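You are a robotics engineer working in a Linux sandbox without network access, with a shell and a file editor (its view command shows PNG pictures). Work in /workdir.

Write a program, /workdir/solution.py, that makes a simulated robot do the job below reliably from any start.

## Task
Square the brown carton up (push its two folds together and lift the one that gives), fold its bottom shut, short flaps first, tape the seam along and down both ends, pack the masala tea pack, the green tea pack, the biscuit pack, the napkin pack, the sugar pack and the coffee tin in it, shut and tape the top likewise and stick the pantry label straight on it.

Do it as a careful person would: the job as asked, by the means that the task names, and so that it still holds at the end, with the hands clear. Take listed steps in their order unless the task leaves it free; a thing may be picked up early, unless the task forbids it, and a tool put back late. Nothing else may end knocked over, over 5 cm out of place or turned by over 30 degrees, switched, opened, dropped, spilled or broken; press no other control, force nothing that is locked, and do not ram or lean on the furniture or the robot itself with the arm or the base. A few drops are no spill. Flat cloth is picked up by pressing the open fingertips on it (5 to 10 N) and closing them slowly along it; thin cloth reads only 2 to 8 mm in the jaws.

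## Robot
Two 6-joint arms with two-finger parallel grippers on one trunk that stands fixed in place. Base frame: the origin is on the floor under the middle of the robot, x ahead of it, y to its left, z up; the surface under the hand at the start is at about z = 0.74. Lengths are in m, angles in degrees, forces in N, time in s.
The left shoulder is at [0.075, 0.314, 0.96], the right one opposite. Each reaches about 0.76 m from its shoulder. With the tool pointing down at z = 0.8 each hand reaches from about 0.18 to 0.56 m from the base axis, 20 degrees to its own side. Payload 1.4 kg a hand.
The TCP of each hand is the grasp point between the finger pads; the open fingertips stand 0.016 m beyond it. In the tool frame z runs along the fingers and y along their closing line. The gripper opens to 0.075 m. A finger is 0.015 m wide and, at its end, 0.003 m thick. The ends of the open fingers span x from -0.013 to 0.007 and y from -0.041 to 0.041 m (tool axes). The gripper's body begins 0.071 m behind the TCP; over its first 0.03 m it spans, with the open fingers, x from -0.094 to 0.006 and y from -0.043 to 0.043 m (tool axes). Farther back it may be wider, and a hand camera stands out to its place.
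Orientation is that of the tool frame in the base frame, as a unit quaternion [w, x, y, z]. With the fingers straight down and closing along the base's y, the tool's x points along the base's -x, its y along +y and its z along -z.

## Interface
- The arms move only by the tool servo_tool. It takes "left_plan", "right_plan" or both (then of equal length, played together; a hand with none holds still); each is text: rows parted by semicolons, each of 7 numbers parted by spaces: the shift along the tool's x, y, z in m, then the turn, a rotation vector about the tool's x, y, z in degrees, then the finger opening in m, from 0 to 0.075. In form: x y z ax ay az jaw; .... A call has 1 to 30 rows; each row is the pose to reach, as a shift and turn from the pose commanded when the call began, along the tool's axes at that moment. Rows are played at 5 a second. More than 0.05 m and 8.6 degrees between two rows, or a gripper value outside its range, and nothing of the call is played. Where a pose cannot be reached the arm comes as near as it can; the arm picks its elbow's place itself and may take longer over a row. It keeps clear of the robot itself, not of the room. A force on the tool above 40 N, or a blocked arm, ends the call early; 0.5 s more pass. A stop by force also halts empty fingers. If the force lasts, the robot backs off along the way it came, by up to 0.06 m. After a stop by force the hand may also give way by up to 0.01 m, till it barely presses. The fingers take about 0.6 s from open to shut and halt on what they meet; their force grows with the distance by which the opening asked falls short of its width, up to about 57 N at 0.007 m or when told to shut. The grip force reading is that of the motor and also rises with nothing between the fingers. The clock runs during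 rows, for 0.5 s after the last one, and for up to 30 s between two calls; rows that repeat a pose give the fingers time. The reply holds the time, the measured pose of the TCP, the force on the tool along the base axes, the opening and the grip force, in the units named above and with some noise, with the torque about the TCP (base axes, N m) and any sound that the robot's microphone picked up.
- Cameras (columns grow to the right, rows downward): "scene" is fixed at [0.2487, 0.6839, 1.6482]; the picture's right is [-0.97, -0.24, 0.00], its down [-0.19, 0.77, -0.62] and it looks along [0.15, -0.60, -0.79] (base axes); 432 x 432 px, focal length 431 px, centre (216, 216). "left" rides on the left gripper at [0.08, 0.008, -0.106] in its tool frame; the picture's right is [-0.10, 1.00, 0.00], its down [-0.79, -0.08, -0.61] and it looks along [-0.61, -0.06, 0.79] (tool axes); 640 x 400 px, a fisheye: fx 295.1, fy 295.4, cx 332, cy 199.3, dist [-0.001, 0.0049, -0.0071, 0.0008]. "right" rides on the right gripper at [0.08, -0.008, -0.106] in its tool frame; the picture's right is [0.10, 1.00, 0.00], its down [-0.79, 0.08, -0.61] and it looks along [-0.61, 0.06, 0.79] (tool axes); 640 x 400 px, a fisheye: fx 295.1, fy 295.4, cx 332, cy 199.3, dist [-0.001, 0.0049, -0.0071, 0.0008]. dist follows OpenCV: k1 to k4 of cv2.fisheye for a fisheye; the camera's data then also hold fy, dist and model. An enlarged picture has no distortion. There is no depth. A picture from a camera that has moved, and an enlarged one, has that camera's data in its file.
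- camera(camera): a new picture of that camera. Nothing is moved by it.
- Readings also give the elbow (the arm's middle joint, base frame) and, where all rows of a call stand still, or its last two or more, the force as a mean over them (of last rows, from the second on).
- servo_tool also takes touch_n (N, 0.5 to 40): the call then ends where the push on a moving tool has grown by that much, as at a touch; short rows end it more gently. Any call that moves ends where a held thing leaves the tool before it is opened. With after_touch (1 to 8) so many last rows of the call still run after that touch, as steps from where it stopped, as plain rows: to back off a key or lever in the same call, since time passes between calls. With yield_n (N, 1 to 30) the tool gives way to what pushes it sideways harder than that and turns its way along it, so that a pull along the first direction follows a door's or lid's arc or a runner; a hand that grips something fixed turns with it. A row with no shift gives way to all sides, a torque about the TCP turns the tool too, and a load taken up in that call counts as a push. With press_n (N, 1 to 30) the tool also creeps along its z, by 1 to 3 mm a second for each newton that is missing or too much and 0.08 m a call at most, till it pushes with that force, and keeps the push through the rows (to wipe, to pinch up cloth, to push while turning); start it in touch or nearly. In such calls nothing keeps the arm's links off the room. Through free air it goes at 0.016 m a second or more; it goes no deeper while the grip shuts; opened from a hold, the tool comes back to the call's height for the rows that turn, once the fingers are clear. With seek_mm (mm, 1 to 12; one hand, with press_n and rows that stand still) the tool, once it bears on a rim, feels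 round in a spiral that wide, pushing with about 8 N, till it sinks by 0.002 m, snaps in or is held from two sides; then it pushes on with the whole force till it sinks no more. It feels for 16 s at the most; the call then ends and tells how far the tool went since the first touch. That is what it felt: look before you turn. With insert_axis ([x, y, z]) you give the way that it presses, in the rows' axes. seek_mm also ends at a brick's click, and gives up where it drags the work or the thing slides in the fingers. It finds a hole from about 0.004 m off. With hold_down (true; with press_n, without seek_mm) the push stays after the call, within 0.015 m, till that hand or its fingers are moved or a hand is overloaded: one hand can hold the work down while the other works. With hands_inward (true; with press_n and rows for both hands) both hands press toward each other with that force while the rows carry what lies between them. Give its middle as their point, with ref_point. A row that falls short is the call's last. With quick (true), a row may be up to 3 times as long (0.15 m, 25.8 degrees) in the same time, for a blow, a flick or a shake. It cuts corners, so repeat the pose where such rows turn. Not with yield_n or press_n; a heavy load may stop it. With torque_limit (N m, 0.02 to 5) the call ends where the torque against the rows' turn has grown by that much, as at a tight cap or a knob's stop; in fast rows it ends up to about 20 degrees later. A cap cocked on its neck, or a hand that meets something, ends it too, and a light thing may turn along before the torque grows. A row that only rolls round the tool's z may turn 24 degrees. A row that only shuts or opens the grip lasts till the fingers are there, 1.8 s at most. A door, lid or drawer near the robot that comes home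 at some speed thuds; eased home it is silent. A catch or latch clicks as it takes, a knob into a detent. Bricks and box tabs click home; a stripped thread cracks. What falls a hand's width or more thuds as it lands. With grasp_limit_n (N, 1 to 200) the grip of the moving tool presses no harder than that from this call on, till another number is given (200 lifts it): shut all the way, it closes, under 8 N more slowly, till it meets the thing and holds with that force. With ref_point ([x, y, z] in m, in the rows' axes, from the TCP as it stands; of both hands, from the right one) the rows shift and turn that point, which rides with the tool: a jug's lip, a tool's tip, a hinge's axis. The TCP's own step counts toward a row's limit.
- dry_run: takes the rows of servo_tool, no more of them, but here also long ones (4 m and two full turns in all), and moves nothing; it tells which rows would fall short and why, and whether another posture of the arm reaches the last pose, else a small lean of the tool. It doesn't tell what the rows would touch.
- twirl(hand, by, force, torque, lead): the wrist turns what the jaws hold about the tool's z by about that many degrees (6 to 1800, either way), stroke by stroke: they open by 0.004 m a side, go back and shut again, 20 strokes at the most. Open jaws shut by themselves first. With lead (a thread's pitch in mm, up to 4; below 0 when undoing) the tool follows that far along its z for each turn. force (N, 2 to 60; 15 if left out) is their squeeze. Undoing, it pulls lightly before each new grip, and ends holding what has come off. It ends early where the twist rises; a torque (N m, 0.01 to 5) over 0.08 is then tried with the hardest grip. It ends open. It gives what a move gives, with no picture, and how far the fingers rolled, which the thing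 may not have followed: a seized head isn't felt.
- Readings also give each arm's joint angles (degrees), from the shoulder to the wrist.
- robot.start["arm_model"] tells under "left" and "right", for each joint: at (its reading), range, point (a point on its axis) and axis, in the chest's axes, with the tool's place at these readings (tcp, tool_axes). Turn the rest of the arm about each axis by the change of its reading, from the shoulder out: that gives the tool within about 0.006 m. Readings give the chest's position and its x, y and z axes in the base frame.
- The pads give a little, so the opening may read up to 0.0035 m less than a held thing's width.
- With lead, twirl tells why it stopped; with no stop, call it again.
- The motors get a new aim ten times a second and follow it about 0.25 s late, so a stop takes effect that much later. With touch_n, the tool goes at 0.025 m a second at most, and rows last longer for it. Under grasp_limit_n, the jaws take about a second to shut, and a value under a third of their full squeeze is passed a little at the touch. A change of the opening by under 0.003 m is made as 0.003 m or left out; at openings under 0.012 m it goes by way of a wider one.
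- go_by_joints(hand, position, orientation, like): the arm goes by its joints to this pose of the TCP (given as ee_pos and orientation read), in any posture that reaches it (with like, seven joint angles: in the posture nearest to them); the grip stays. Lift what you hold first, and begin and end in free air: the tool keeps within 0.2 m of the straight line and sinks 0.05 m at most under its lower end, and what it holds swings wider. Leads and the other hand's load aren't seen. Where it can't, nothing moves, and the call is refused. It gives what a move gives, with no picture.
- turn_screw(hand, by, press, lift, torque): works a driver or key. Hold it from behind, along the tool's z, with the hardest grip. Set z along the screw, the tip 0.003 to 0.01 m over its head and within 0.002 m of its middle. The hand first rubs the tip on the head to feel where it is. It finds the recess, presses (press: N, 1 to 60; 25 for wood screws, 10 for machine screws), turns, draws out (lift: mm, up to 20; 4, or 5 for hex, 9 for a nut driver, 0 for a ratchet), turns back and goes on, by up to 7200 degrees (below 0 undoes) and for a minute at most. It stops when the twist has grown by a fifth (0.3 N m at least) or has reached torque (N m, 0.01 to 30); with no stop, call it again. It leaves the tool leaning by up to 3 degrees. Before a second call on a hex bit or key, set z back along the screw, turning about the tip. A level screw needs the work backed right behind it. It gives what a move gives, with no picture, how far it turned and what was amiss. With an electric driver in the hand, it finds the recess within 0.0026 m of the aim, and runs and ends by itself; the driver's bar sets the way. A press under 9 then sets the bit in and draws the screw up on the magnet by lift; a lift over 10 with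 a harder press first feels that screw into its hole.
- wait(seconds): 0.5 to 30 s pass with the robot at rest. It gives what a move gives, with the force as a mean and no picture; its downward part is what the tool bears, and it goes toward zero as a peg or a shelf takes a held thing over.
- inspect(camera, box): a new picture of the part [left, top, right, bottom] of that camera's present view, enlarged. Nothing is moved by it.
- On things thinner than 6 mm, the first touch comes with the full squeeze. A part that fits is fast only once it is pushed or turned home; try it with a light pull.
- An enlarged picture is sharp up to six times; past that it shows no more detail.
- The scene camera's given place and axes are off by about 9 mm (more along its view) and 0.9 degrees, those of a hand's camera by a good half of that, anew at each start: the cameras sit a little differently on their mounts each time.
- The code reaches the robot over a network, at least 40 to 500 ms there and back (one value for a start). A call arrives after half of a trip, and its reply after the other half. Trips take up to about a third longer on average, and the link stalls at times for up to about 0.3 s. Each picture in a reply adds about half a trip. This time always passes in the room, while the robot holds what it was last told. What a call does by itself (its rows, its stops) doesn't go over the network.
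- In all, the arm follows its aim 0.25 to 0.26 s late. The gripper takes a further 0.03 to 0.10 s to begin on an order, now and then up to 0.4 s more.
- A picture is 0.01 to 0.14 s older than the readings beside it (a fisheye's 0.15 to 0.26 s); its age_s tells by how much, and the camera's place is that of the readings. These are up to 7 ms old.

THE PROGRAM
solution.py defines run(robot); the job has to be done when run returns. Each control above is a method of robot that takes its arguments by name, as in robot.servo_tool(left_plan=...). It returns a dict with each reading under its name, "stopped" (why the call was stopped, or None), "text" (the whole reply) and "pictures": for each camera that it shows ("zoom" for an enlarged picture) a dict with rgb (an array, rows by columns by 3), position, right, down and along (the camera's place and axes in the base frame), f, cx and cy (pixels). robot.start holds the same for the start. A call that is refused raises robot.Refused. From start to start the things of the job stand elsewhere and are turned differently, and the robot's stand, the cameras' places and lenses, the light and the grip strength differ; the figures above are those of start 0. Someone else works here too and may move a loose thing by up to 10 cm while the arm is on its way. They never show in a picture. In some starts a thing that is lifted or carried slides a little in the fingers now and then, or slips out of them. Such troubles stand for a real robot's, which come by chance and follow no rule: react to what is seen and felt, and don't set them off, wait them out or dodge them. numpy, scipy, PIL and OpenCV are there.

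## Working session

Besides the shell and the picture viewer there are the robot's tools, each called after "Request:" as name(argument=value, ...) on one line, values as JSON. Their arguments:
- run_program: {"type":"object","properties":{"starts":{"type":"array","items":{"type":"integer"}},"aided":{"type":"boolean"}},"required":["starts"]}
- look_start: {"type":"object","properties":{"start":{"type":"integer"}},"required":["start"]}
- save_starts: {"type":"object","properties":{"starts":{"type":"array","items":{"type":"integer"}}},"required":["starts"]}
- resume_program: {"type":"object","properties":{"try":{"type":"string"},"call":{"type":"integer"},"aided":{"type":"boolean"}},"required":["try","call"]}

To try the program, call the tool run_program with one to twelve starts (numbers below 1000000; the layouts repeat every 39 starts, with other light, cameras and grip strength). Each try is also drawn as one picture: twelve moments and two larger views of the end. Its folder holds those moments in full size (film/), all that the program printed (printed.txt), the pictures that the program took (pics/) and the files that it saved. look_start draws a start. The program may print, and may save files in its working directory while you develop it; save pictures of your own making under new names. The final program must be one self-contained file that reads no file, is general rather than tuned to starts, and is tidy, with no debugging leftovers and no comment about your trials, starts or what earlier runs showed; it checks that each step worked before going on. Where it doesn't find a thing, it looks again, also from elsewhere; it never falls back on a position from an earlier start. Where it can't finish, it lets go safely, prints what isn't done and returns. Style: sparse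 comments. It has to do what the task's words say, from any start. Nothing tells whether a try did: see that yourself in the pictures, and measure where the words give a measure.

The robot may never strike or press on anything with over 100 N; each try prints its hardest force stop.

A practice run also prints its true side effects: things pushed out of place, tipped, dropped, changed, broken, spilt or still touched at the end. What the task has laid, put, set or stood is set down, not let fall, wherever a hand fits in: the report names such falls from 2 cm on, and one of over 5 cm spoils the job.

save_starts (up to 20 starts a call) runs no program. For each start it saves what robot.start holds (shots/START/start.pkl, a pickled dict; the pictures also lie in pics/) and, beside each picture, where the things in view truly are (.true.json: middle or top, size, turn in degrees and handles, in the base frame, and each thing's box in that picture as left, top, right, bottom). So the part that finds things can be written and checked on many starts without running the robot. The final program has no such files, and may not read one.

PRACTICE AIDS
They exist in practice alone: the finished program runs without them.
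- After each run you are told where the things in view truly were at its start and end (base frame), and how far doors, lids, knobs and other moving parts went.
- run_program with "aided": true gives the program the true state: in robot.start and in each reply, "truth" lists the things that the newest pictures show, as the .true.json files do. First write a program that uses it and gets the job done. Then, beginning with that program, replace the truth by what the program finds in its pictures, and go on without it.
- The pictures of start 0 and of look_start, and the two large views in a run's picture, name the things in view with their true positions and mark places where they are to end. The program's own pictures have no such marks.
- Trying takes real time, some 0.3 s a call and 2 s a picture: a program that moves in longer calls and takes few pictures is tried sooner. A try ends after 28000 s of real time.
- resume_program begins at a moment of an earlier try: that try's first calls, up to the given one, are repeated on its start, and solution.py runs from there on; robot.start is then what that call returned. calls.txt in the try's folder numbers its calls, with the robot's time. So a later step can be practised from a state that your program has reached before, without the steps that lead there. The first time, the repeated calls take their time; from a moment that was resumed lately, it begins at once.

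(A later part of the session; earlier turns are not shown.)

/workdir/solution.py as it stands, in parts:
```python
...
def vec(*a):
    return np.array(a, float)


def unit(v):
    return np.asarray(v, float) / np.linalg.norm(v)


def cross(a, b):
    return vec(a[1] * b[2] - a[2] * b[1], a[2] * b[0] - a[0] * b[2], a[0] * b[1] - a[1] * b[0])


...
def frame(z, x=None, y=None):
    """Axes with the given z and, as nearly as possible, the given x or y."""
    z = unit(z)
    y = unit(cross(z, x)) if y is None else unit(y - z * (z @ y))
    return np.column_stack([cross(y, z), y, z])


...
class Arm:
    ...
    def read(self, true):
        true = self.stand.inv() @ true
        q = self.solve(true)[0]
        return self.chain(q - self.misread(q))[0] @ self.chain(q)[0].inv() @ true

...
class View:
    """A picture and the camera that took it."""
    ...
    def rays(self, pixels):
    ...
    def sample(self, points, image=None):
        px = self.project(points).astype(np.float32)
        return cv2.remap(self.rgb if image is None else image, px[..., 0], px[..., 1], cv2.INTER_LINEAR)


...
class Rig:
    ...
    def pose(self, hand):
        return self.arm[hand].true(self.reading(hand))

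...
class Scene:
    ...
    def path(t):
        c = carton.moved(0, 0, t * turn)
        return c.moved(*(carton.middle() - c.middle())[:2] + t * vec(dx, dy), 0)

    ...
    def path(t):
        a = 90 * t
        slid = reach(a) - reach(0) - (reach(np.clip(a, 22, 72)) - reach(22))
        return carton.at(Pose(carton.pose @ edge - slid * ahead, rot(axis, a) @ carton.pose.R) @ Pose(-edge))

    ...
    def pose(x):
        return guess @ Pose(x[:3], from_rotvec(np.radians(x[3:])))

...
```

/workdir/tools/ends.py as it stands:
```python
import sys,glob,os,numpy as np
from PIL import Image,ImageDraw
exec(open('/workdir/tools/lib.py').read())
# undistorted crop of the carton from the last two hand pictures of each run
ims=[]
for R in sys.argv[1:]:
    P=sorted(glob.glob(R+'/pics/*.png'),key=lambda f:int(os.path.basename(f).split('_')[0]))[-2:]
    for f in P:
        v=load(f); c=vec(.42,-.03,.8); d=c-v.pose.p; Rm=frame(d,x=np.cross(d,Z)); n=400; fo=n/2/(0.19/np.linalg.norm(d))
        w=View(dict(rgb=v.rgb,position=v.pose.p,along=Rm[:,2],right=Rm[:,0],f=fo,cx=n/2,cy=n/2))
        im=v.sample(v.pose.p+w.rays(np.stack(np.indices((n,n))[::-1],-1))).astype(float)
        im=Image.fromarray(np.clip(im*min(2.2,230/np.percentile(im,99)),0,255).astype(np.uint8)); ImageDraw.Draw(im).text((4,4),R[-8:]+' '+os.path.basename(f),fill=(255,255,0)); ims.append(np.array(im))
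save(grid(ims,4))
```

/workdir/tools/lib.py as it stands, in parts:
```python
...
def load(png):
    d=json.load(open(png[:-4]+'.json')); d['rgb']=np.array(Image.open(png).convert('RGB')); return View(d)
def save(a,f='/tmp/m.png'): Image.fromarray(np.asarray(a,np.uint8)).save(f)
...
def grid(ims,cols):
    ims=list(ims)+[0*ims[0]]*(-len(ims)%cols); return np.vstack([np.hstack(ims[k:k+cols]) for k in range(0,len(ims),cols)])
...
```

Request:
run_program(starts=[470,471,472,473,474,475,476,477])

```text
start 470: the program ran to its end; ended at 2289 s after 1037 calls; force stops 0; side effects: none; picture: runs/133_start470/film.png
truly, at the start (base frame, m): brown carton middle [0.333, -0.12, 0.742], turned -90.0 degrees; masala tea pack middle [0.4, 0.268, 0.76], turned 179.0 degrees; brown carton inside top [0.288, -0.12, 0.828], turned -90.0 degrees; green tea pack middle [0.278, 0.098, 0.76], turned -132.0 degrees; biscuit pack middle [0.559, -0.114, 0.755], turned -177.0 degrees; napkin pack middle [0.523, -0.012, 0.753], turned -11.0 degrees; sugar pack middle [0.257, 0.245, 0.757], turned 11.0 degrees; coffee tin middle [0.545, 0.195, 0.76], turned 119.0 degrees; pantry label middle [0.583, -0.345, 0.815], turned -90.0 degrees; brown carton left wall middle [0.333, -0.08, 0.749], turned to 2.0 degrees (shut 90.0, open 0.0); brown carton left bottom flap middle [0.243, -0.08, 0.749], turned to 0.0 degrees (shut 90.0, open 0.0); brown carton front bottom flap middle [0.239, -0.12, 0.742], turned to 0.0 degrees (shut 90.0, open 0.0); brown carton left top flap middle [0.423, -0.08, 0.749], turned to 0.0 degrees (shut 90.0, open 0.0); brown carton front top flap middle [0.427, -0.12, 0.742], turned to 0.0 degrees (shut 90.0, open 0.0); brown carton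 back wall middle [0.333, -0.29, 0.752], turned to 178.0 degrees (shut 90.0, open 0.0); brown carton back bottom flap middle [0.239, -0.29, 0.752], turned to 0.0 degrees (shut 90.0, open 0.0)
truly, at the end (base frame, m): brown carton middle [0.445, -0.023, 0.792], turned -87.0 degrees; pantry label middle [0.399, -0.035, 0.845], turned 4.0 degrees; red tape gun middle [0.358, -0.553, 0.769], turned 12.0 degrees; brown carton right wall middle [0.365, -0.155, 0.792], turned to 88.9 degrees (shut 90.0, open 0.0); brown carton right top flap middle [0.362, -0.112, 0.839], turned to 90.0 degrees (shut 90.0, open 0.0); label feeder middle [0.609, -0.345, 0.777], turned -90.0 degrees; brown carton left wall middle [0.352, 0.098, 0.792], turned to 88.9 degrees (shut 90.0, open 0.0); brown carton right bottom flap middle [0.362, -0.112, 0.745], turned to 89.7 degrees (shut 90.0, open 0.0); brown carton left top flap middle [0.355, 0.055, 0.839], turned to 90.0 degrees (shut 90.0, open 0.0)
truly, parts that move: brown carton left wall turns from 90 (shut) to 0 (open) degrees: 2 at the start, 2 to 135 on the way, 88.9 at the end; brown carton left bottom flap turns from 90 (shut) to 0 (open) degrees: 0 at the start, 0 to 150.5 on the way, 89.7 at the end; brown carton front bottom flap turns from 90 (shut) to 0 (open) degrees: 0 at the start, 0 to 90.3 on the way, 90 at the end; brown carton left top flap turns from 90 (shut) to 0 (open) degrees: 0 at the start, 0 to 120.6 on the way, 90 at the end; brown carton front top flap turns from 90 (shut) to 0 (open) degrees: 0 at the start, -0.5 to 90.3 on the way, 90.2 at the end; brown carton back wall turns from 90 (shut) to 0 (open) degrees: 178 at the start, 45 to 178 on the way, 91.1 at the end; brown carton back bottom flap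 turns from 90 (shut) to 0 (open) degrees: 0 at the start, -12.5 to 90.3 on the way, 90 at the end; brown carton back top flap turns from 90 (shut) to 0 (open) degrees: 0 at the start, -8.9 to 90.3 on the way, 89.9 at the end
The carton is packed, taped and labelled.

start 471: the program ran to its end; ended at 2571 s after 1026 calls; force stops 0; side effects: none; picture: runs/133_start471/film.png
truly, at the start (base frame, m): brown carton middle [0.328, -0.017, 0.742], turned -93.0 degrees; masala tea pack middle [0.52, 0.28, 0.76], turned -1.0 degrees; brown carton inside top [0.284, -0.015, 0.828], turned -93.0 degrees; green tea pack middle [0.282, 0.382, 0.76], turned -158.0 degrees; biscuit pack middle [0.581, -0.032, 0.755], turned -87.0 degrees; napkin pack middle [0.407, 0.249, 0.753], turned 154.0 degrees; sugar pack middle [0.286, 0.231, 0.757], turned 143.0 degrees; coffee tin middle [0.544, 0.103, 0.76], turned 125.0 degrees; pantry label middle [0.687, -0.228, 0.815], turned -55.0 degrees; brown carton front bottom flap middle [0.235, -0.013, 0.742], turned to 0.0 degrees (shut 90.0, open 0.0); brown carton left bottom flap middle [0.24, 0.027, 0.749], turned to 0.0 degrees (shut 90.0, open 0.0); brown carton left wall middle [0.33, 0.023, 0.749], turned to 2.0 degrees (shut 90.0, open 0.0); brown carton back bottom flap middle [0.227, -0.183, 0.752], turned to 0.0 degrees (shut 90.0, open 0.0); brown carton back wall middle [0.321, -0.187, 0.752], turned to 178.0 degrees (shut 90.0, open 0.0); brown carton front top flap middle [0.422, -0.021, 0.742], turned to 0.0 degrees (shut 90.0, open 0.0); brown carton left top flap middle [0.42, 0.019, 0.749], turned to 0.0 degrees (shut 90.0, open 0.0)
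truly, at the end (base frame, m): brown carton middle [0.447, -0.028, 0.792], turned -87.0 degrees; pantry label middle [0.403, -0.04, 0.845], turned 3.0 degrees; red tape gun middle [0.451, -0.388, 0.769], turned 14.0 degrees; brown carton right wall middle [0.366, -0.16, 0.792], turned to 89.3 degrees (shut 90.0, open 0.0); brown carton right top flap middle [0.364, -0.117, 0.839], turned to 89.9 degrees (shut 90.0, open 0.0); brown carton left wall middle [0.353, 0.094, 0.792], turned to 89.3 degrees (shut 90.0, open 0.0); brown carton left top flap middle [0.356, 0.05, 0.839], turned to 89.9 degrees (shut 90.0, open 0.0)
truly, parts that move: brown carton front bottom flap turns from 90 (shut) to 0 (open) degrees: 0 at the start, -0.1 to 90.3 on the way, 90 at the end; brown carton left bottom flap turns from 90 (shut) to 0 (open) degrees: 0 at the start, 0 to 150 on the way, 89.7 at the end; brown carton left wall turns from 90 (shut) to 0 (open) degrees: 2 at the start, 2 to 135 on the way, 89.3 at the end; brown carton back bottom flap turns from 90 (shut) to 0 (open) degrees: 0 at the start, -13.8 to 90.3 on the way, 90 at the end; brown carton back wall turns from 90 (shut) to 0 (open) degrees: 178 at the start, 45 to 178 on the way, 90.7 at the end; brown carton front top flap turns from 90 (shut) to 0 (open) degrees: 0 at the start, -0.5 to 90.3 on the way, 90.2 at the end; brown carton left top flap turns from 90 (shut) to 0 (open) degrees: 0 at the start, 0 to 123 on the way, 89.9 at the end; brown carton back top flap turns from 90 (shut) to 0 (open) degrees: 0 at the start, -10.1 to 90.3 on the way, 90 at the end
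The carton is packed, taped and labelled.

start 472: the program ran to its end; ended at 2726 s after 1274 calls; force stops 0; side effects: none; picture: runs/133_start472/film.png
truly, at the start (base frame, m): brown carton middle [0.42, -0.099, 0.742], turned -70.0 degrees; masala tea pack middle [0.657, -0.043, 0.76], turned -82.0 degrees; brown carton inside top [0.378, -0.114, 0.828], turned -70.0 degrees; green tea pack middle [0.527, 0.278, 0.76], turned -101.0 degrees; biscuit pack middle [0.684, 0.202, 0.755], turned -77.0 degrees; napkin pack middle [0.399, 0.156, 0.753], turned 115.0 degrees; sugar pack middle [0.583, 0.088, 0.757], turned -120.0 degrees; coffee tin middle [0.419, 0.261, 0.76], turned 1.0 degrees; pantry label middle [0.799, -0.334, 0.815], turned -98.0 degrees; brown carton left bottom flap middle [0.321, -0.092, 0.749], turned to 0.0 degrees (shut 90.0, open 0.0); brown carton front bottom flap middle [0.332, -0.131, 0.742], turned to 0.0 degrees (shut 90.0, open 0.0); brown carton left wall middle [0.406, -0.061, 0.749], turned to 2.0 degrees (shut 90.0, open 0.0); brown carton back bottom flap middle [0.39, -0.291, 0.752], turned to 0.0 degrees (shut 90.0, open 0.0); brown carton left top flap middle [0.49, -0.03, 0.749], turned to 0.0 degrees (shut 90.0, open 0.0); brown carton back wall middle [0.479, -0.258, 0.752], turned to 178.0 degrees (shut 90.0, open 0.0); brown carton front top flap middle [0.508, -0.066, 0.742], turned to 0.0 degrees (shut 90.0, open 0.0)
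truly, at the end (base frame, m): brown carton middle [0.491, -0.022, 0.792], turned -85.0 degrees; pantry label middle [0.449, -0.038, 0.845], turned 6.0 degrees; fuse carrier middle [0.393, 0.7, 0.765], turned 180.0 degrees; parts board middle [0.393, 0.7, 0.757], turned -90.0 degrees; red tape gun middle [0.546, -0.54, 0.769], turned 5.0 degrees; brown carton right wall middle [0.417, -0.157, 0.792], turned to 89.7 degrees (shut 90.0, open 0.0); brown carton right top flap middle [0.413, -0.114, 0.839], turned to 89.9 degrees (shut 90.0, open 0.0); cover plate middle [0.553, 0.695, 0.753], turned -90.0 degrees; brown carton left wall middle [0.393, 0.096, 0.792], turned to 89.7 degrees (shut 90.0, open 0.0); brown carton right bottom flap middle [0.413, -0.114, 0.745], turned to 89.7 degrees (shut 90.0, open 0.0)
truly, parts that move: brown carton left bottom flap turns from 90 (shut) to 0 (open) degrees: 0 at the start, 0 to 148.3 on the way, 89.7 at the end; brown carton front bottom flap turns from 90 (shut) to 0 (open) degrees: 0 at the start, 0 to 90.3 on the way, 90 at the end; brown carton left wall turns from 90 (shut) to 0 (open) degrees: 2 at the start, 2 to 135 on the way, 89.7 at the end; brown carton back bottom flap turns from 90 (shut) to 0 (open) degrees: 0 at the start, -13.1 to 90.3 on the way, 90 at the end; brown carton left top flap turns from 90 (shut) to 0 (open) degrees: 0 at the start, 0 to 121.3 on the way, 89.9 at the end; brown carton back wall turns from 90 (shut) to 0 (open) degrees: 178 at the start, 45 to 178 on the way, 90.3 at the end; brown carton front top flap turns from 90 (shut) to 0 (open) degrees: 0 at the start, 0 to 90.3 on the way, 90.1 at the end; brown carton back top flap turns from 90 (shut) to 0 (open) degrees: 0 at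 the start, -10.2 to 90.3 on the way, 89.9 at the end
The carton is packed, taped and labelled.

start 473: the program ran to its end; ended at 2614 s after 1162 calls; force stops 0; side effects: none; picture: runs/133_start473/film.png
truly, at the start (base frame, m): brown carton middle [0.374, -0.044, 0.742], turned -82.0 degrees; masala tea pack middle [0.344, 0.158, 0.76], turned -127.0 degrees; brown carton inside top [0.33, -0.05, 0.828], turned -82.0 degrees; green tea pack middle [0.254, 0.218, 0.76], turned -89.0 degrees; biscuit pack middle [0.611, 0.1, 0.755], turned 61.0 degrees; napkin pack middle [0.416, 0.394, 0.753], turned 134.0 degrees; sugar pack middle [0.592, 0.252, 0.757], turned -136.0 degrees; coffee tin middle [0.474, 0.216, 0.76], turned 15.0 degrees; pantry label middle [0.618, -0.247, 0.815], turned -64.0 degrees; brown carton front bottom flap middle [0.281, -0.057, 0.742], turned to 0.0 degrees (shut 90.0, open 0.0); brown carton left bottom flap middle [0.28, -0.017, 0.749], turned to 0.0 degrees (shut 90.0, open 0.0); brown carton left wall middle [0.369, -0.004, 0.749], turned to 2.0 degrees (shut 90.0, open 0.0); brown carton back bottom flap middle [0.305, -0.225, 0.752], turned to 0.0 degrees (shut 90.0, open 0.0); brown carton back wall middle [0.398, -0.212, 0.752], turned to 178.0 degrees (shut 90.0, open 0.0); brown carton front top flap middle [0.467, -0.031, 0.742], turned to 0.0 degrees (shut 90.0, open 0.0); brown carton left top flap middle [0.458, 0.008, 0.749], turned to 0.0 degrees (shut 90.0, open 0.0)
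truly, at the end (base frame, m): brown carton middle [0.442, -0.03, 0.792], turned -88.0 degrees; pantry label middle [0.4, -0.037, 0.845], turned 3.0 degrees; red tape gun middle [0.477, -0.48, 0.769], turned 11.0 degrees; brown carton right wall middle [0.36, -0.159, 0.792], turned to 90.5 degrees (shut 90.0, open 0.0); brown carton right top flap middle [0.359, -0.116, 0.839], turned to 89.9 degrees (shut 90.0, open 0.0); brown carton left wall middle [0.35, 0.094, 0.792], turned to 90.5 degrees (shut 90.0, open 0.0); brown carton right bottom flap middle [0.359, -0.116, 0.745], turned to 89.7 degrees (shut 90.0, open 0.0); brown carton left top flap middle [0.352, 0.051, 0.839], turned to 89.9 degrees (shut 90.0, open 0.0)
truly, parts that move: brown carton front bottom flap turns from 90 (shut) to 0 (open) degrees: 0 at the start, -3 to 90.3 on the way, 90 at the end; brown carton left bottom flap turns from 90 (shut) to 0 (open) degrees: 0 at the start, 0 to 145.7 on the way, 89.7 at the end; brown carton left wall turns from 90 (shut) to 0 (open) degrees: 2 at the start, 2 to 135 on the way, 90.5 at the end; brown carton back bottom flap turns from 90 (shut) to 0 (open) degrees: 0 at the start, -13.2 to 90.3 on the way, 90 at the end; brown carton back wall turns from 90 (shut) to 0 (open) degrees: 178 at the start, 45 to 178 on the way, 89.5 at the end; brown carton front top flap turns from 90 (shut) to 0 (open) degrees: 0 at the start, -0.3 to 90.3 on the way, 90.2 at the end; brown carton left top flap turns from 90 (shut) to 0 (open) degrees: 0 at the start, 0 to 122 on the way, 89.9 at the end; brown carton back top flap turns from 90 (shut) to 0 (open) degrees: 0 at the start, -8.6 to 90.3 on the way, 89.8 at the end
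Trying again to square the carton up: the carton could not be squared up.
The carton is packed, taped and labelled.

start 474: the program ran to its end; ended at 2583 s after 1065 calls; force stops 0; side effects: none; picture: runs/133_start474/film.png
truly, at the start (base frame, m): brown carton middle [0.435, 0.0, 0.742], turned -90.0 degrees; masala tea pack middle [0.312, 0.215, 0.76], turned -169.0 degrees; brown carton inside top [0.39, 0.0, 0.828], turned -90.0 degrees; green tea pack middle [0.532, 0.419, 0.76], turned 170.0 degrees; biscuit pack middle [0.438, 0.223, 0.755], turned 65.0 degrees; napkin pack middle [0.435, 0.353, 0.753], turned 75.0 degrees; sugar pack middle [0.662, 0.322, 0.757], turned 121.0 degrees; coffee tin middle [0.56, 0.298, 0.76], turned 160.0 degrees; pantry label middle [0.681, -0.267, 0.815], turned -101.0 degrees; brown carton front bottom flap middle [0.341, 0.0, 0.742], turned to 0.0 degrees (shut 90.0, open 0.0); brown carton left bottom flap middle [0.345, 0.04, 0.749], turned to 0.0 degrees (shut 90.0, open 0.0); brown carton back bottom flap middle [0.341, -0.17, 0.752], turned to 0.0 degrees (shut 90.0, open 0.0); brown carton left wall middle [0.435, 0.04, 0.749], turned to 2.0 degrees (shut 90.0, open 0.0); brown carton right bottom flap middle [0.345, -0.21, 0.745], turned to -0.0 degrees (shut 90.0, open 0.0); brown carton back wall middle [0.435, -0.17, 0.752], turned to 178.0 degrees (shut 90.0, open 0.0); brown carton left top flap middle [0.525, 0.04, 0.749], turned to 0.0 degrees (shut 90.0, open 0.0)
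truly, at the end (base frame, m): brown carton middle [0.457, -0.039, 0.792], turned -89.0 degrees; pantry label middle [0.413, -0.063, 0.845], turned 2.0 degrees; red tape gun middle [0.438, -0.381, 0.769], turned 29.0 degrees; brown carton right wall middle [0.372, -0.168, 0.792], turned to 89.1 degrees (shut 90.0, open 0.0); brown carton right top flap middle [0.371, -0.125, 0.839], turned to 89.9 degrees (shut 90.0, open 0.0); fuse carrier middle [0.343, 0.8, 0.765], turned 180.0 degrees; brown carton left wall middle [0.369, 0.085, 0.792], turned to 89.1 degrees (shut 90.0, open 0.0); parts board middle [0.343, 0.8, 0.757], turned -90.0 degrees; brown carton left top flap middle [0.37, 0.042, 0.839], turned to 89.9 degrees (shut 90.0, open 0.0)
truly, parts that move: brown carton front bottom flap turns from 90 (shut) to 0 (open) degrees: 0 at the start, -2.5 to 90.3 on the way, 90 at the end; brown carton left bottom flap turns from 90 (shut) to 0 (open) degrees: 0 at the start, -0.1 to 148.4 on the way, 89.7 at the end; brown carton back bottom flap turns from 90 (shut) to 0 (open) degrees: 0 at the start, -12.8 to 90.3 on the way, 90 at the end; brown carton left wall turns from 90 (shut) to 0 (open) degrees: 2 at the start, 2 to 135 on the way, 89.1 at the end; brown carton right bottom flap turns from 90 (shut) to 0 (open) degrees: -0 at the start, -0 to 148.6 on the way, 89.7 at the end; brown carton back wall turns from 90 (shut) to 0 (open) degrees: 178 at the start, 45 to 178 on the way, 90.9 at the end; brown carton left top flap turns from 90 (shut) to 0 (open) degrees: 0 at the start, 0 to 125.1 on the way, 89.9 at the end; brown carton front top flap turns from 90 (shut) to 0 (open) degrees: 0 at the start, -0.4 to 90.3 on the way, 90.2 at the end
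The carton is packed, taped and labelled.

start 475: the program ran to its end; ended at 2340 s after 1026 calls; force stops 0; side effects: none; picture: runs/133_start475/film.png
truly, at the start (base frame, m): brown carton middle [0.378, -0.097, 0.742], turned -73.0 degrees; masala tea pack middle [0.404, 0.111, 0.76], turned 122.0 degrees; brown carton inside top [0.335, -0.11, 0.828], turned -73.0 degrees; green tea pack middle [0.396, 0.308, 0.76], turned 169.0 degrees; biscuit pack middle [0.583, 0.265, 0.755], turned 131.0 degrees; napkin pack middle [0.372, 0.204, 0.753], turned 176.0 degrees; sugar pack middle [0.578, 0.092, 0.757], turned 97.0 degrees; coffee tin middle [0.5, 0.155, 0.76], turned 43.0 degrees; pantry label middle [0.776, -0.249, 0.815], turned -121.0 degrees; brown carton left bottom flap middle [0.28, -0.084, 0.749], turned to 0.0 degrees (shut 90.0, open 0.0); brown carton front bottom flap middle [0.288, -0.124, 0.742], turned to 0.0 degrees (shut 90.0, open 0.0); brown carton left wall middle [0.366, -0.058, 0.749], turned to 2.0 degrees (shut 90.0, open 0.0); brown carton left top flap middle [0.453, -0.032, 0.749], turned to 0.0 degrees (shut 90.0, open 0.0); brown carton front top flap middle [0.468, -0.069, 0.742], turned to 0.0 degrees (shut 90.0, open 0.0); brown carton back bottom flap middle [0.337, -0.286, 0.752], turned to 0.0 degrees (shut 90.0, open 0.0); brown carton back wall middle [0.427, -0.259, 0.752], turned to 178.0 degrees (shut 90.0, open 0.0)
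truly, at the end (base frame, m): brown carton middle [0.458, -0.022, 0.792], turned -85.0 degrees; pantry label middle [0.329, -0.047, 0.845], turned 5.0 degrees; red tape gun middle [0.536, -0.463, 0.769], turned 19.0 degrees; brown carton right wall middle [0.382, -0.156, 0.792], turned to 89.4 degrees (shut 90.0, open 0.0); parts board middle [0.343, 0.75, 0.757], turned -90.0 degrees; brown carton right top flap middle [0.378, -0.113, 0.839], turned to 89.9 degrees (shut 90.0, open 0.0); brown carton left wall middle [0.361, 0.096, 0.792], turned to 89.4 degrees (shut 90.0, open 0.0); cover plate middle [0.503, 0.745, 0.753], turned -90.0 degrees; brown carton right bottom flap middle [0.378, -0.113, 0.745], turned to 89.7 degrees (shut 90.0, open 0.0); brown carton left top flap middle [0.365, 0.053, 0.839], turned to 89.8 degrees (shut 90.0, open 0.0)
truly, parts that move: brown carton left bottom flap turns from 90 (shut) to 0 (open) degrees: 0 at the start, 0 to 148.8 on the way, 89.7 at the end; brown carton front bottom flap turns from 90 (shut) to 0 (open) degrees: 0 at the start, 0 to 90.3 on the way, 90 at the end; brown carton left wall turns from 90 (shut) to 0 (open) degrees: 2 at the start, 2 to 135 on the way, 89.4 at the end; brown carton left top flap turns from 90 (shut) to 0 (open) degrees: 0 at the start, -0.7 to 124.9 on the way, 89.8 at the end; brown carton front top flap turns from 90 (shut) to 0 (open) degrees: 0 at the start, -0.1 to 90.3 on the way, 90.1 at the end; brown carton back bottom flap turns from 90 (shut) to 0 (open) degrees: 0 at the start, -11.7 to 90.3 on the way, 90 at the end; brown carton back wall turns from 90 (shut) to 0 (open) degrees: 178 at the start, 45 to 178 on the way, 90.6 at the end; brown carton right bottom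 flap turns from 90 (shut) to 0 (open) degrees: -0 at the start, -0 to 148.5 on the way, 89.7 at the end
The carton is packed, taped and labelled.

start 476: the program ran to its end; ended at 2297 s after 1033 calls; force stops 0; side effects: none; picture: runs/133_start476/film.png
truly, at the start (base frame, m): brown carton middle [0.418, -0.108, 0.742], turned -82.0 degrees; masala tea pack middle [0.334, 0.351, 0.76], turned 179.0 degrees; brown carton inside top [0.374, -0.114, 0.828], turned -82.0 degrees; green tea pack middle [0.563, 0.257, 0.76], turned -108.0 degrees; biscuit pack middle [0.436, 0.093, 0.755], turned 24.0 degrees; napkin pack middle [0.435, 0.201, 0.753], turned -33.0 degrees; sugar pack middle [0.658, 0.12, 0.757], turned 50.0 degrees; coffee tin middle [0.292, 0.161, 0.76], turned 18.0 degrees; pantry label middle [0.758, -0.265, 0.815], turned -76.0 degrees; brown carton left bottom flap middle [0.324, -0.081, 0.749], turned to 0.0 degrees (shut 90.0, open 0.0); brown carton front bottom flap middle [0.325, -0.121, 0.742], turned to 0.0 degrees (shut 90.0, open 0.0); brown carton left wall middle [0.413, -0.068, 0.749], turned to 2.0 degrees (shut 90.0, open 0.0); brown carton back bottom flap middle [0.349, -0.29, 0.752], turned to 0.0 degrees (shut 90.0, open 0.0); brown carton left top flap middle [0.502, -0.056, 0.749], turned to 0.0 degrees (shut 90.0, open 0.0); brown carton front top flap middle [0.511, -0.095, 0.742], turned to 0.0 degrees (shut 90.0, open 0.0); brown carton back wall middle [0.442, -0.276, 0.752], turned to 178.0 degrees (shut 90.0, open 0.0)
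truly, at the end (base frame, m): brown carton middle [0.458, -0.028, 0.792], turned -85.0 degrees; pantry label middle [0.413, -0.039, 0.845], turned 6.0 degrees; brown carton right wall middle [0.381, -0.162, 0.792], turned to 89.9 degrees (shut 90.0, open 0.0); red tape gun middle [0.581, -0.469, 0.769], turned -1.0 degrees; brown carton right top flap middle [0.378, -0.119, 0.839], turned to 89.9 degrees (shut 90.0, open 0.0); brown carton left wall middle [0.361, 0.091, 0.792], turned to 89.9 degrees (shut 90.0, open 0.0); brown carton right bottom flap middle [0.378, -0.119, 0.745], turned to 89.7 degrees (shut 90.0, open 0.0); brown carton left top flap middle [0.365, 0.048, 0.839], turned to 89.9 degrees (shut 90.0, open 0.0)
truly, parts that move: brown carton left bottom flap turns from 90 (shut) to 0 (open) degrees: 0 at the start, 0 to 150.1 on the way, 89.7 at the end; brown carton front bottom flap turns from 90 (shut) to 0 (open) degrees: 0 at the start, -0.8 to 90.3 on the way, 90 at the end; brown carton left wall turns from 90 (shut) to 0 (open) degrees: 2 at the start, 2 to 135 on the way, 89.9 at the end; brown carton back bottom flap turns from 90 (shut) to 0 (open) degrees: 0 at the start, -12.9 to 90.4 on the way, 90 at the end; brown carton left top flap turns from 90 (shut) to 0 (open) degrees: 0 at the start, 0 to 122.7 on the way, 89.9 at the end; brown carton front top flap turns from 90 (shut) to 0 (open) degrees: 0 at the start, 0 to 90.3 on the way, 90.2 at the end; brown carton back wall turns from 90 (shut) to 0 (open) degrees: 178 at the start, 45 to 178 on the way, 90.1 at the end; brown carton back top flap turns from 90 (shut) to 0 (open) degrees: 0 at the start, -10.4 to 90.3 on the way, 89.8 at the end
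The carton is packed, taped and labelled.

start 477: the program ran to its end; ended at 2333 s after 1000 calls; force stops 0; side effects: none; picture: runs/133_start477/film.png
truly, at the start (base frame, m): brown carton middle [0.267, -0.063, 0.742], turned -86.0 degrees; masala tea pack middle [0.397, 0.137, 0.76], turned -7.0 degrees; brown carton inside top [0.223, -0.067, 0.828], turned -86.0 degrees; green tea pack middle [0.26, 0.286, 0.76], turned 85.0 degrees; biscuit pack middle [0.516, 0.257, 0.755], turned -78.0 degrees; napkin pack middle [0.491, 0.026, 0.753], turned 175.0 degrees; sugar pack middle [0.391, 0.209, 0.757], turned -176.0 degrees; coffee tin middle [0.527, -0.095, 0.76], turned -60.0 degrees; pantry label middle [0.534, -0.308, 0.815], turned -85.0 degrees; brown carton back wall middle [0.28, -0.233, 0.752], turned to 178.0 degrees (shut 90.0, open 0.0); brown carton back top flap middle [0.374, -0.226, 0.752], turned to 0.0 degrees (shut 90.0, open 0.0); brown carton front top flap middle [0.361, -0.056, 0.742], turned to 0.0 degrees (shut 90.0, open 0.0); brown carton left wall middle [0.264, -0.023, 0.749], turned to 2.0 degrees (shut 90.0, open 0.0); brown carton left top flap middle [0.354, -0.017, 0.749], turned to 0.0 degrees (shut 90.0, open 0.0); brown carton back bottom flap middle [0.187, -0.24, 0.752], turned to 0.0 degrees (shut 90.0, open 0.0); brown carton front bottom flap middle [0.174, -0.071, 0.742], turned to 0.0 degrees (shut 90.0, open 0.0)
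truly, at the end (base frame, m): brown carton middle [0.458, -0.015, 0.792], turned -83.0 degrees; pantry label middle [0.333, -0.044, 0.845], turned 8.0 degrees; red tape gun middle [0.431, -0.538, 0.769], turned 27.0 degrees; label feeder middle [0.56, -0.306, 0.777], turned -85.0 degrees; brown carton right wall middle [0.388, -0.152, 0.792], turned to 89.9 degrees (shut 90.0, open 0.0); brown carton right top flap middle [0.383, -0.109, 0.839], turned to 89.9 degrees (shut 90.0, open 0.0); brown carton left wall middle [0.355, 0.1, 0.792], turned to 89.9 degrees (shut 90.0, open 0.0); brown carton right bottom flap middle [0.383, -0.109, 0.745], turned to 89.7 degrees (shut 90.0, open 0.0); brown carton left top flap middle [0.361, 0.057, 0.839], turned to 89.9 degrees (shut 90.0, open 0.0)
truly, parts that move: brown carton back wall turns from 90 (shut) to 0 (open) degrees: 178 at the start, 45 to 178 on the way, 90.1 at the end; brown carton back top flap turns from 90 (shut) to 0 (open) degrees: 0 at the start, -8.9 to 90.3 on the way, 90.1 at the end; brown carton front top flap turns from 90 (shut) to 0 (open) degrees: 0 at the start, 0 to 90.3 on the way, 90.1 at the end; brown carton left wall turns from 90 (shut) to 0 (open) degrees: 2 at the start, 2 to 135 on the way, 89.9 at the end; brown carton left top flap turns from 90 (shut) to 0 (open) degrees: 0 at the start, 0 to 126.2 on the way, 89.9 at the end; brown carton back bottom flap turns from 90 (shut) to 0 (open) degrees: 0 at the start, -14 to 90.4 on the way, 90 at the end; brown carton front bottom flap turns from 90 (shut) to 0 (open) degrees: 0 at the start, -2.2 to 90.4 on the way, 90 at the end; brown carton left bottom flap turns from 90 (shut) to 0 (open) degrees: 0 at the start, 0 to 150.3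 on the way, 89.7 at the end
The carton is packed, taped and labelled.
```

```bash
cd /workdir; python3 tools/ends.py runs/133_start47[0-7]; python3 - <<'E'
from PIL import Image
Image.open('/tmp/m.png').resize((1280,1280)).save('/tmp/ends.png')
E
cat > tools/packed.py <<'E'
import sys,glob,os
exec(open('/workdir/tools/lib.py').read())
from PIL import ImageDraw
# the last left-hand pictures that show yellow (tin) and red (masala) inside the carton
ims=[]
for R in sys.argv[1:]:
    best=None
    for f in sorted(glob.glob(R+'/pics/*_left.png'),key=lambda f:int(os.path.basename(f).split('_')[0]))[40:]:
        v=load(f); c=vec(.34,-.02,.77); d=c-v.pose.p
        if v.pose.p[2]<1.02 or unit(d)@v.pose.R[:,2]<.8: continue
        Rm=frame(d,x=np.cross(d,Z)); n=320; fo=n/2/(0.16/np.linalg.norm(d))
        w=View(dict(rgb=v.rgb,position=v.pose.p,along=Rm[:,2],right=Rm[:,0],f=fo,cx=n/2,cy=n/2))
        im=v.sample(v.pose.p+w.rays(np.stack(np.indices((n,n))[::-1],-1))); hsv=cv2.cvtColor(im.astype(np.uint8),cv2.COLOR_RGB2HSV)[70:250,70:250]
        s=min(((hsv[...,0]>19)&(hsv[...,0]<32)&(hsv[...,1]>170)).sum(),400)*min((((hsv[...,0]<5)|(hsv[...,0]>172))&(hsv[...,1]>130)).sum(),600)
        if best is None or s>best[0]: best=(s,im,f)
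    im=best[1].astype(float); im=Image.fromarray(np.clip(im*min(2.5,240/np.percentile(im,99)),0,255).astype(np.uint8)); ImageDraw.Draw(im).text((4,4),R[-8:]+' '+os.path.basename(best[2]),fill=(255,255,0)); ims.append(np.array(im))
save(grid(ims,4),'/tmp/packed.png')
E
python3 tools/packed.py runs/133_start47[0-7]; sed -n 913p solution.py
```

```text
        plan = sight.plan(round(z + size[2] / 2, 2), lambda p: p.white - p.cream) * np.clip(cv2.GaussianBlur(plan, (0, 0), 4), 0.01, 0.05) * outside(taken, 0.015)
```

View /tmp/ends.png

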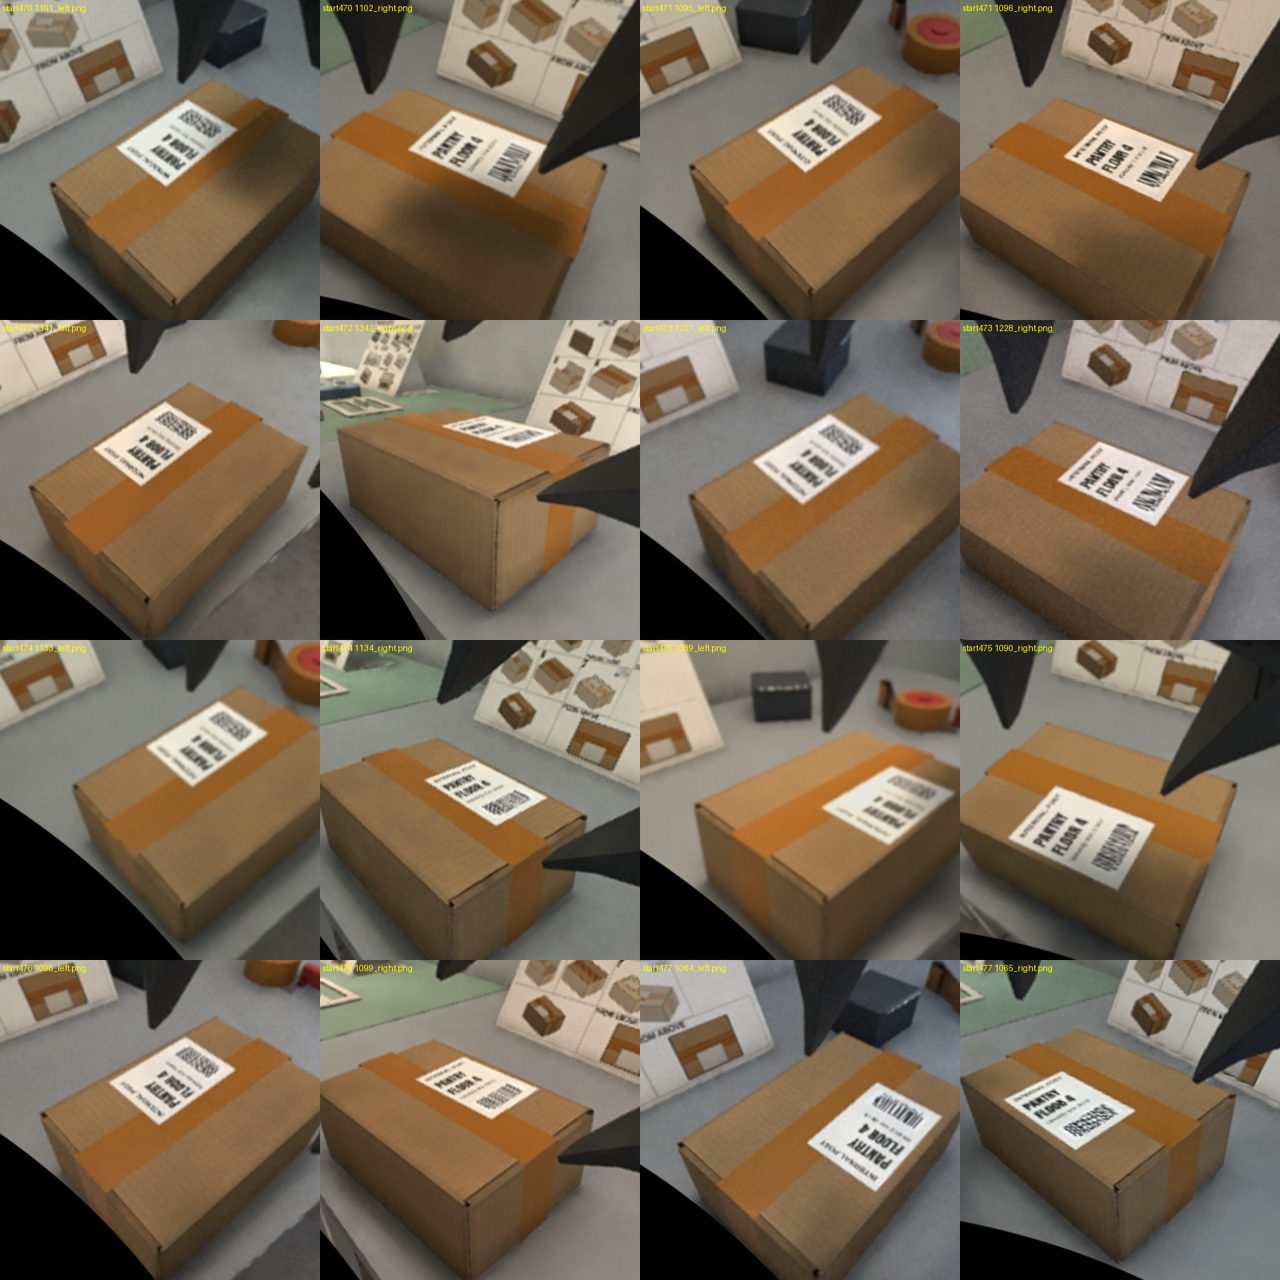

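View /tmp/packed.png

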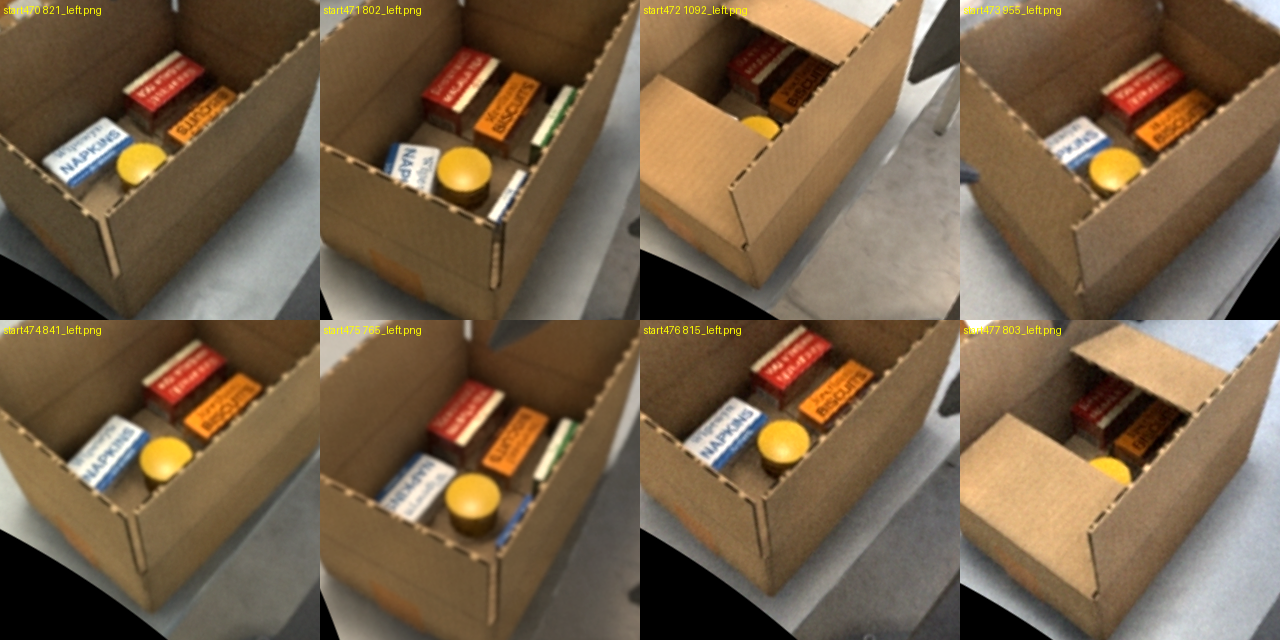

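```bash
cd /workdir && cmp solution.py final_v5.py && echo same && python3 tools/lint.py; wc solution.py; sed -n 905,920p solution.py; ls runs | tail -5
```

```text
same
unused run
undefined set()
long [(913, 162)]
  2905  19238 145785 solution.py

    if near is not None:
        found = fit(near.p, yaw_of(near) + vec(-30, -15, 0, 15, 30), (0.08, 128, 0.006), name == 'napkin pack' and len(sight.views) == 1)
        if found[1] > 0.78:
            return found
    sight.blank(hidden)
    plan = sight.plan(round(z, 2) + 0.01, lambda p: p.like(colour)) * outside(taken, 0.008)
    if name == 'napkin pack':
        plan = sight.plan(round(z + size[2] / 2, 2), lambda p: p.white - p.cream) * np.clip(cv2.GaussianBlur(plan, (0, 0), 4), 0.01, 0.05) * outside(taken, 0.015)
    plan = plan * (1 if near is None else np.linalg.norm(TABLETOP[..., :2] - near.p[:2], axis=2) < 0.15)
    for places in (peaks(plan, 0.015), peaks(plan, 0.015, 8, 0.1)):
        found = max(((pose, quality * vacant(pose.p, taken)) for pose, quality in map(fit, places)), key=lambda f: f[1])
        if found[1] > 0.6:
            break
    return found

133_start473
133_start474
133_start475
133_start476
133_start477
```

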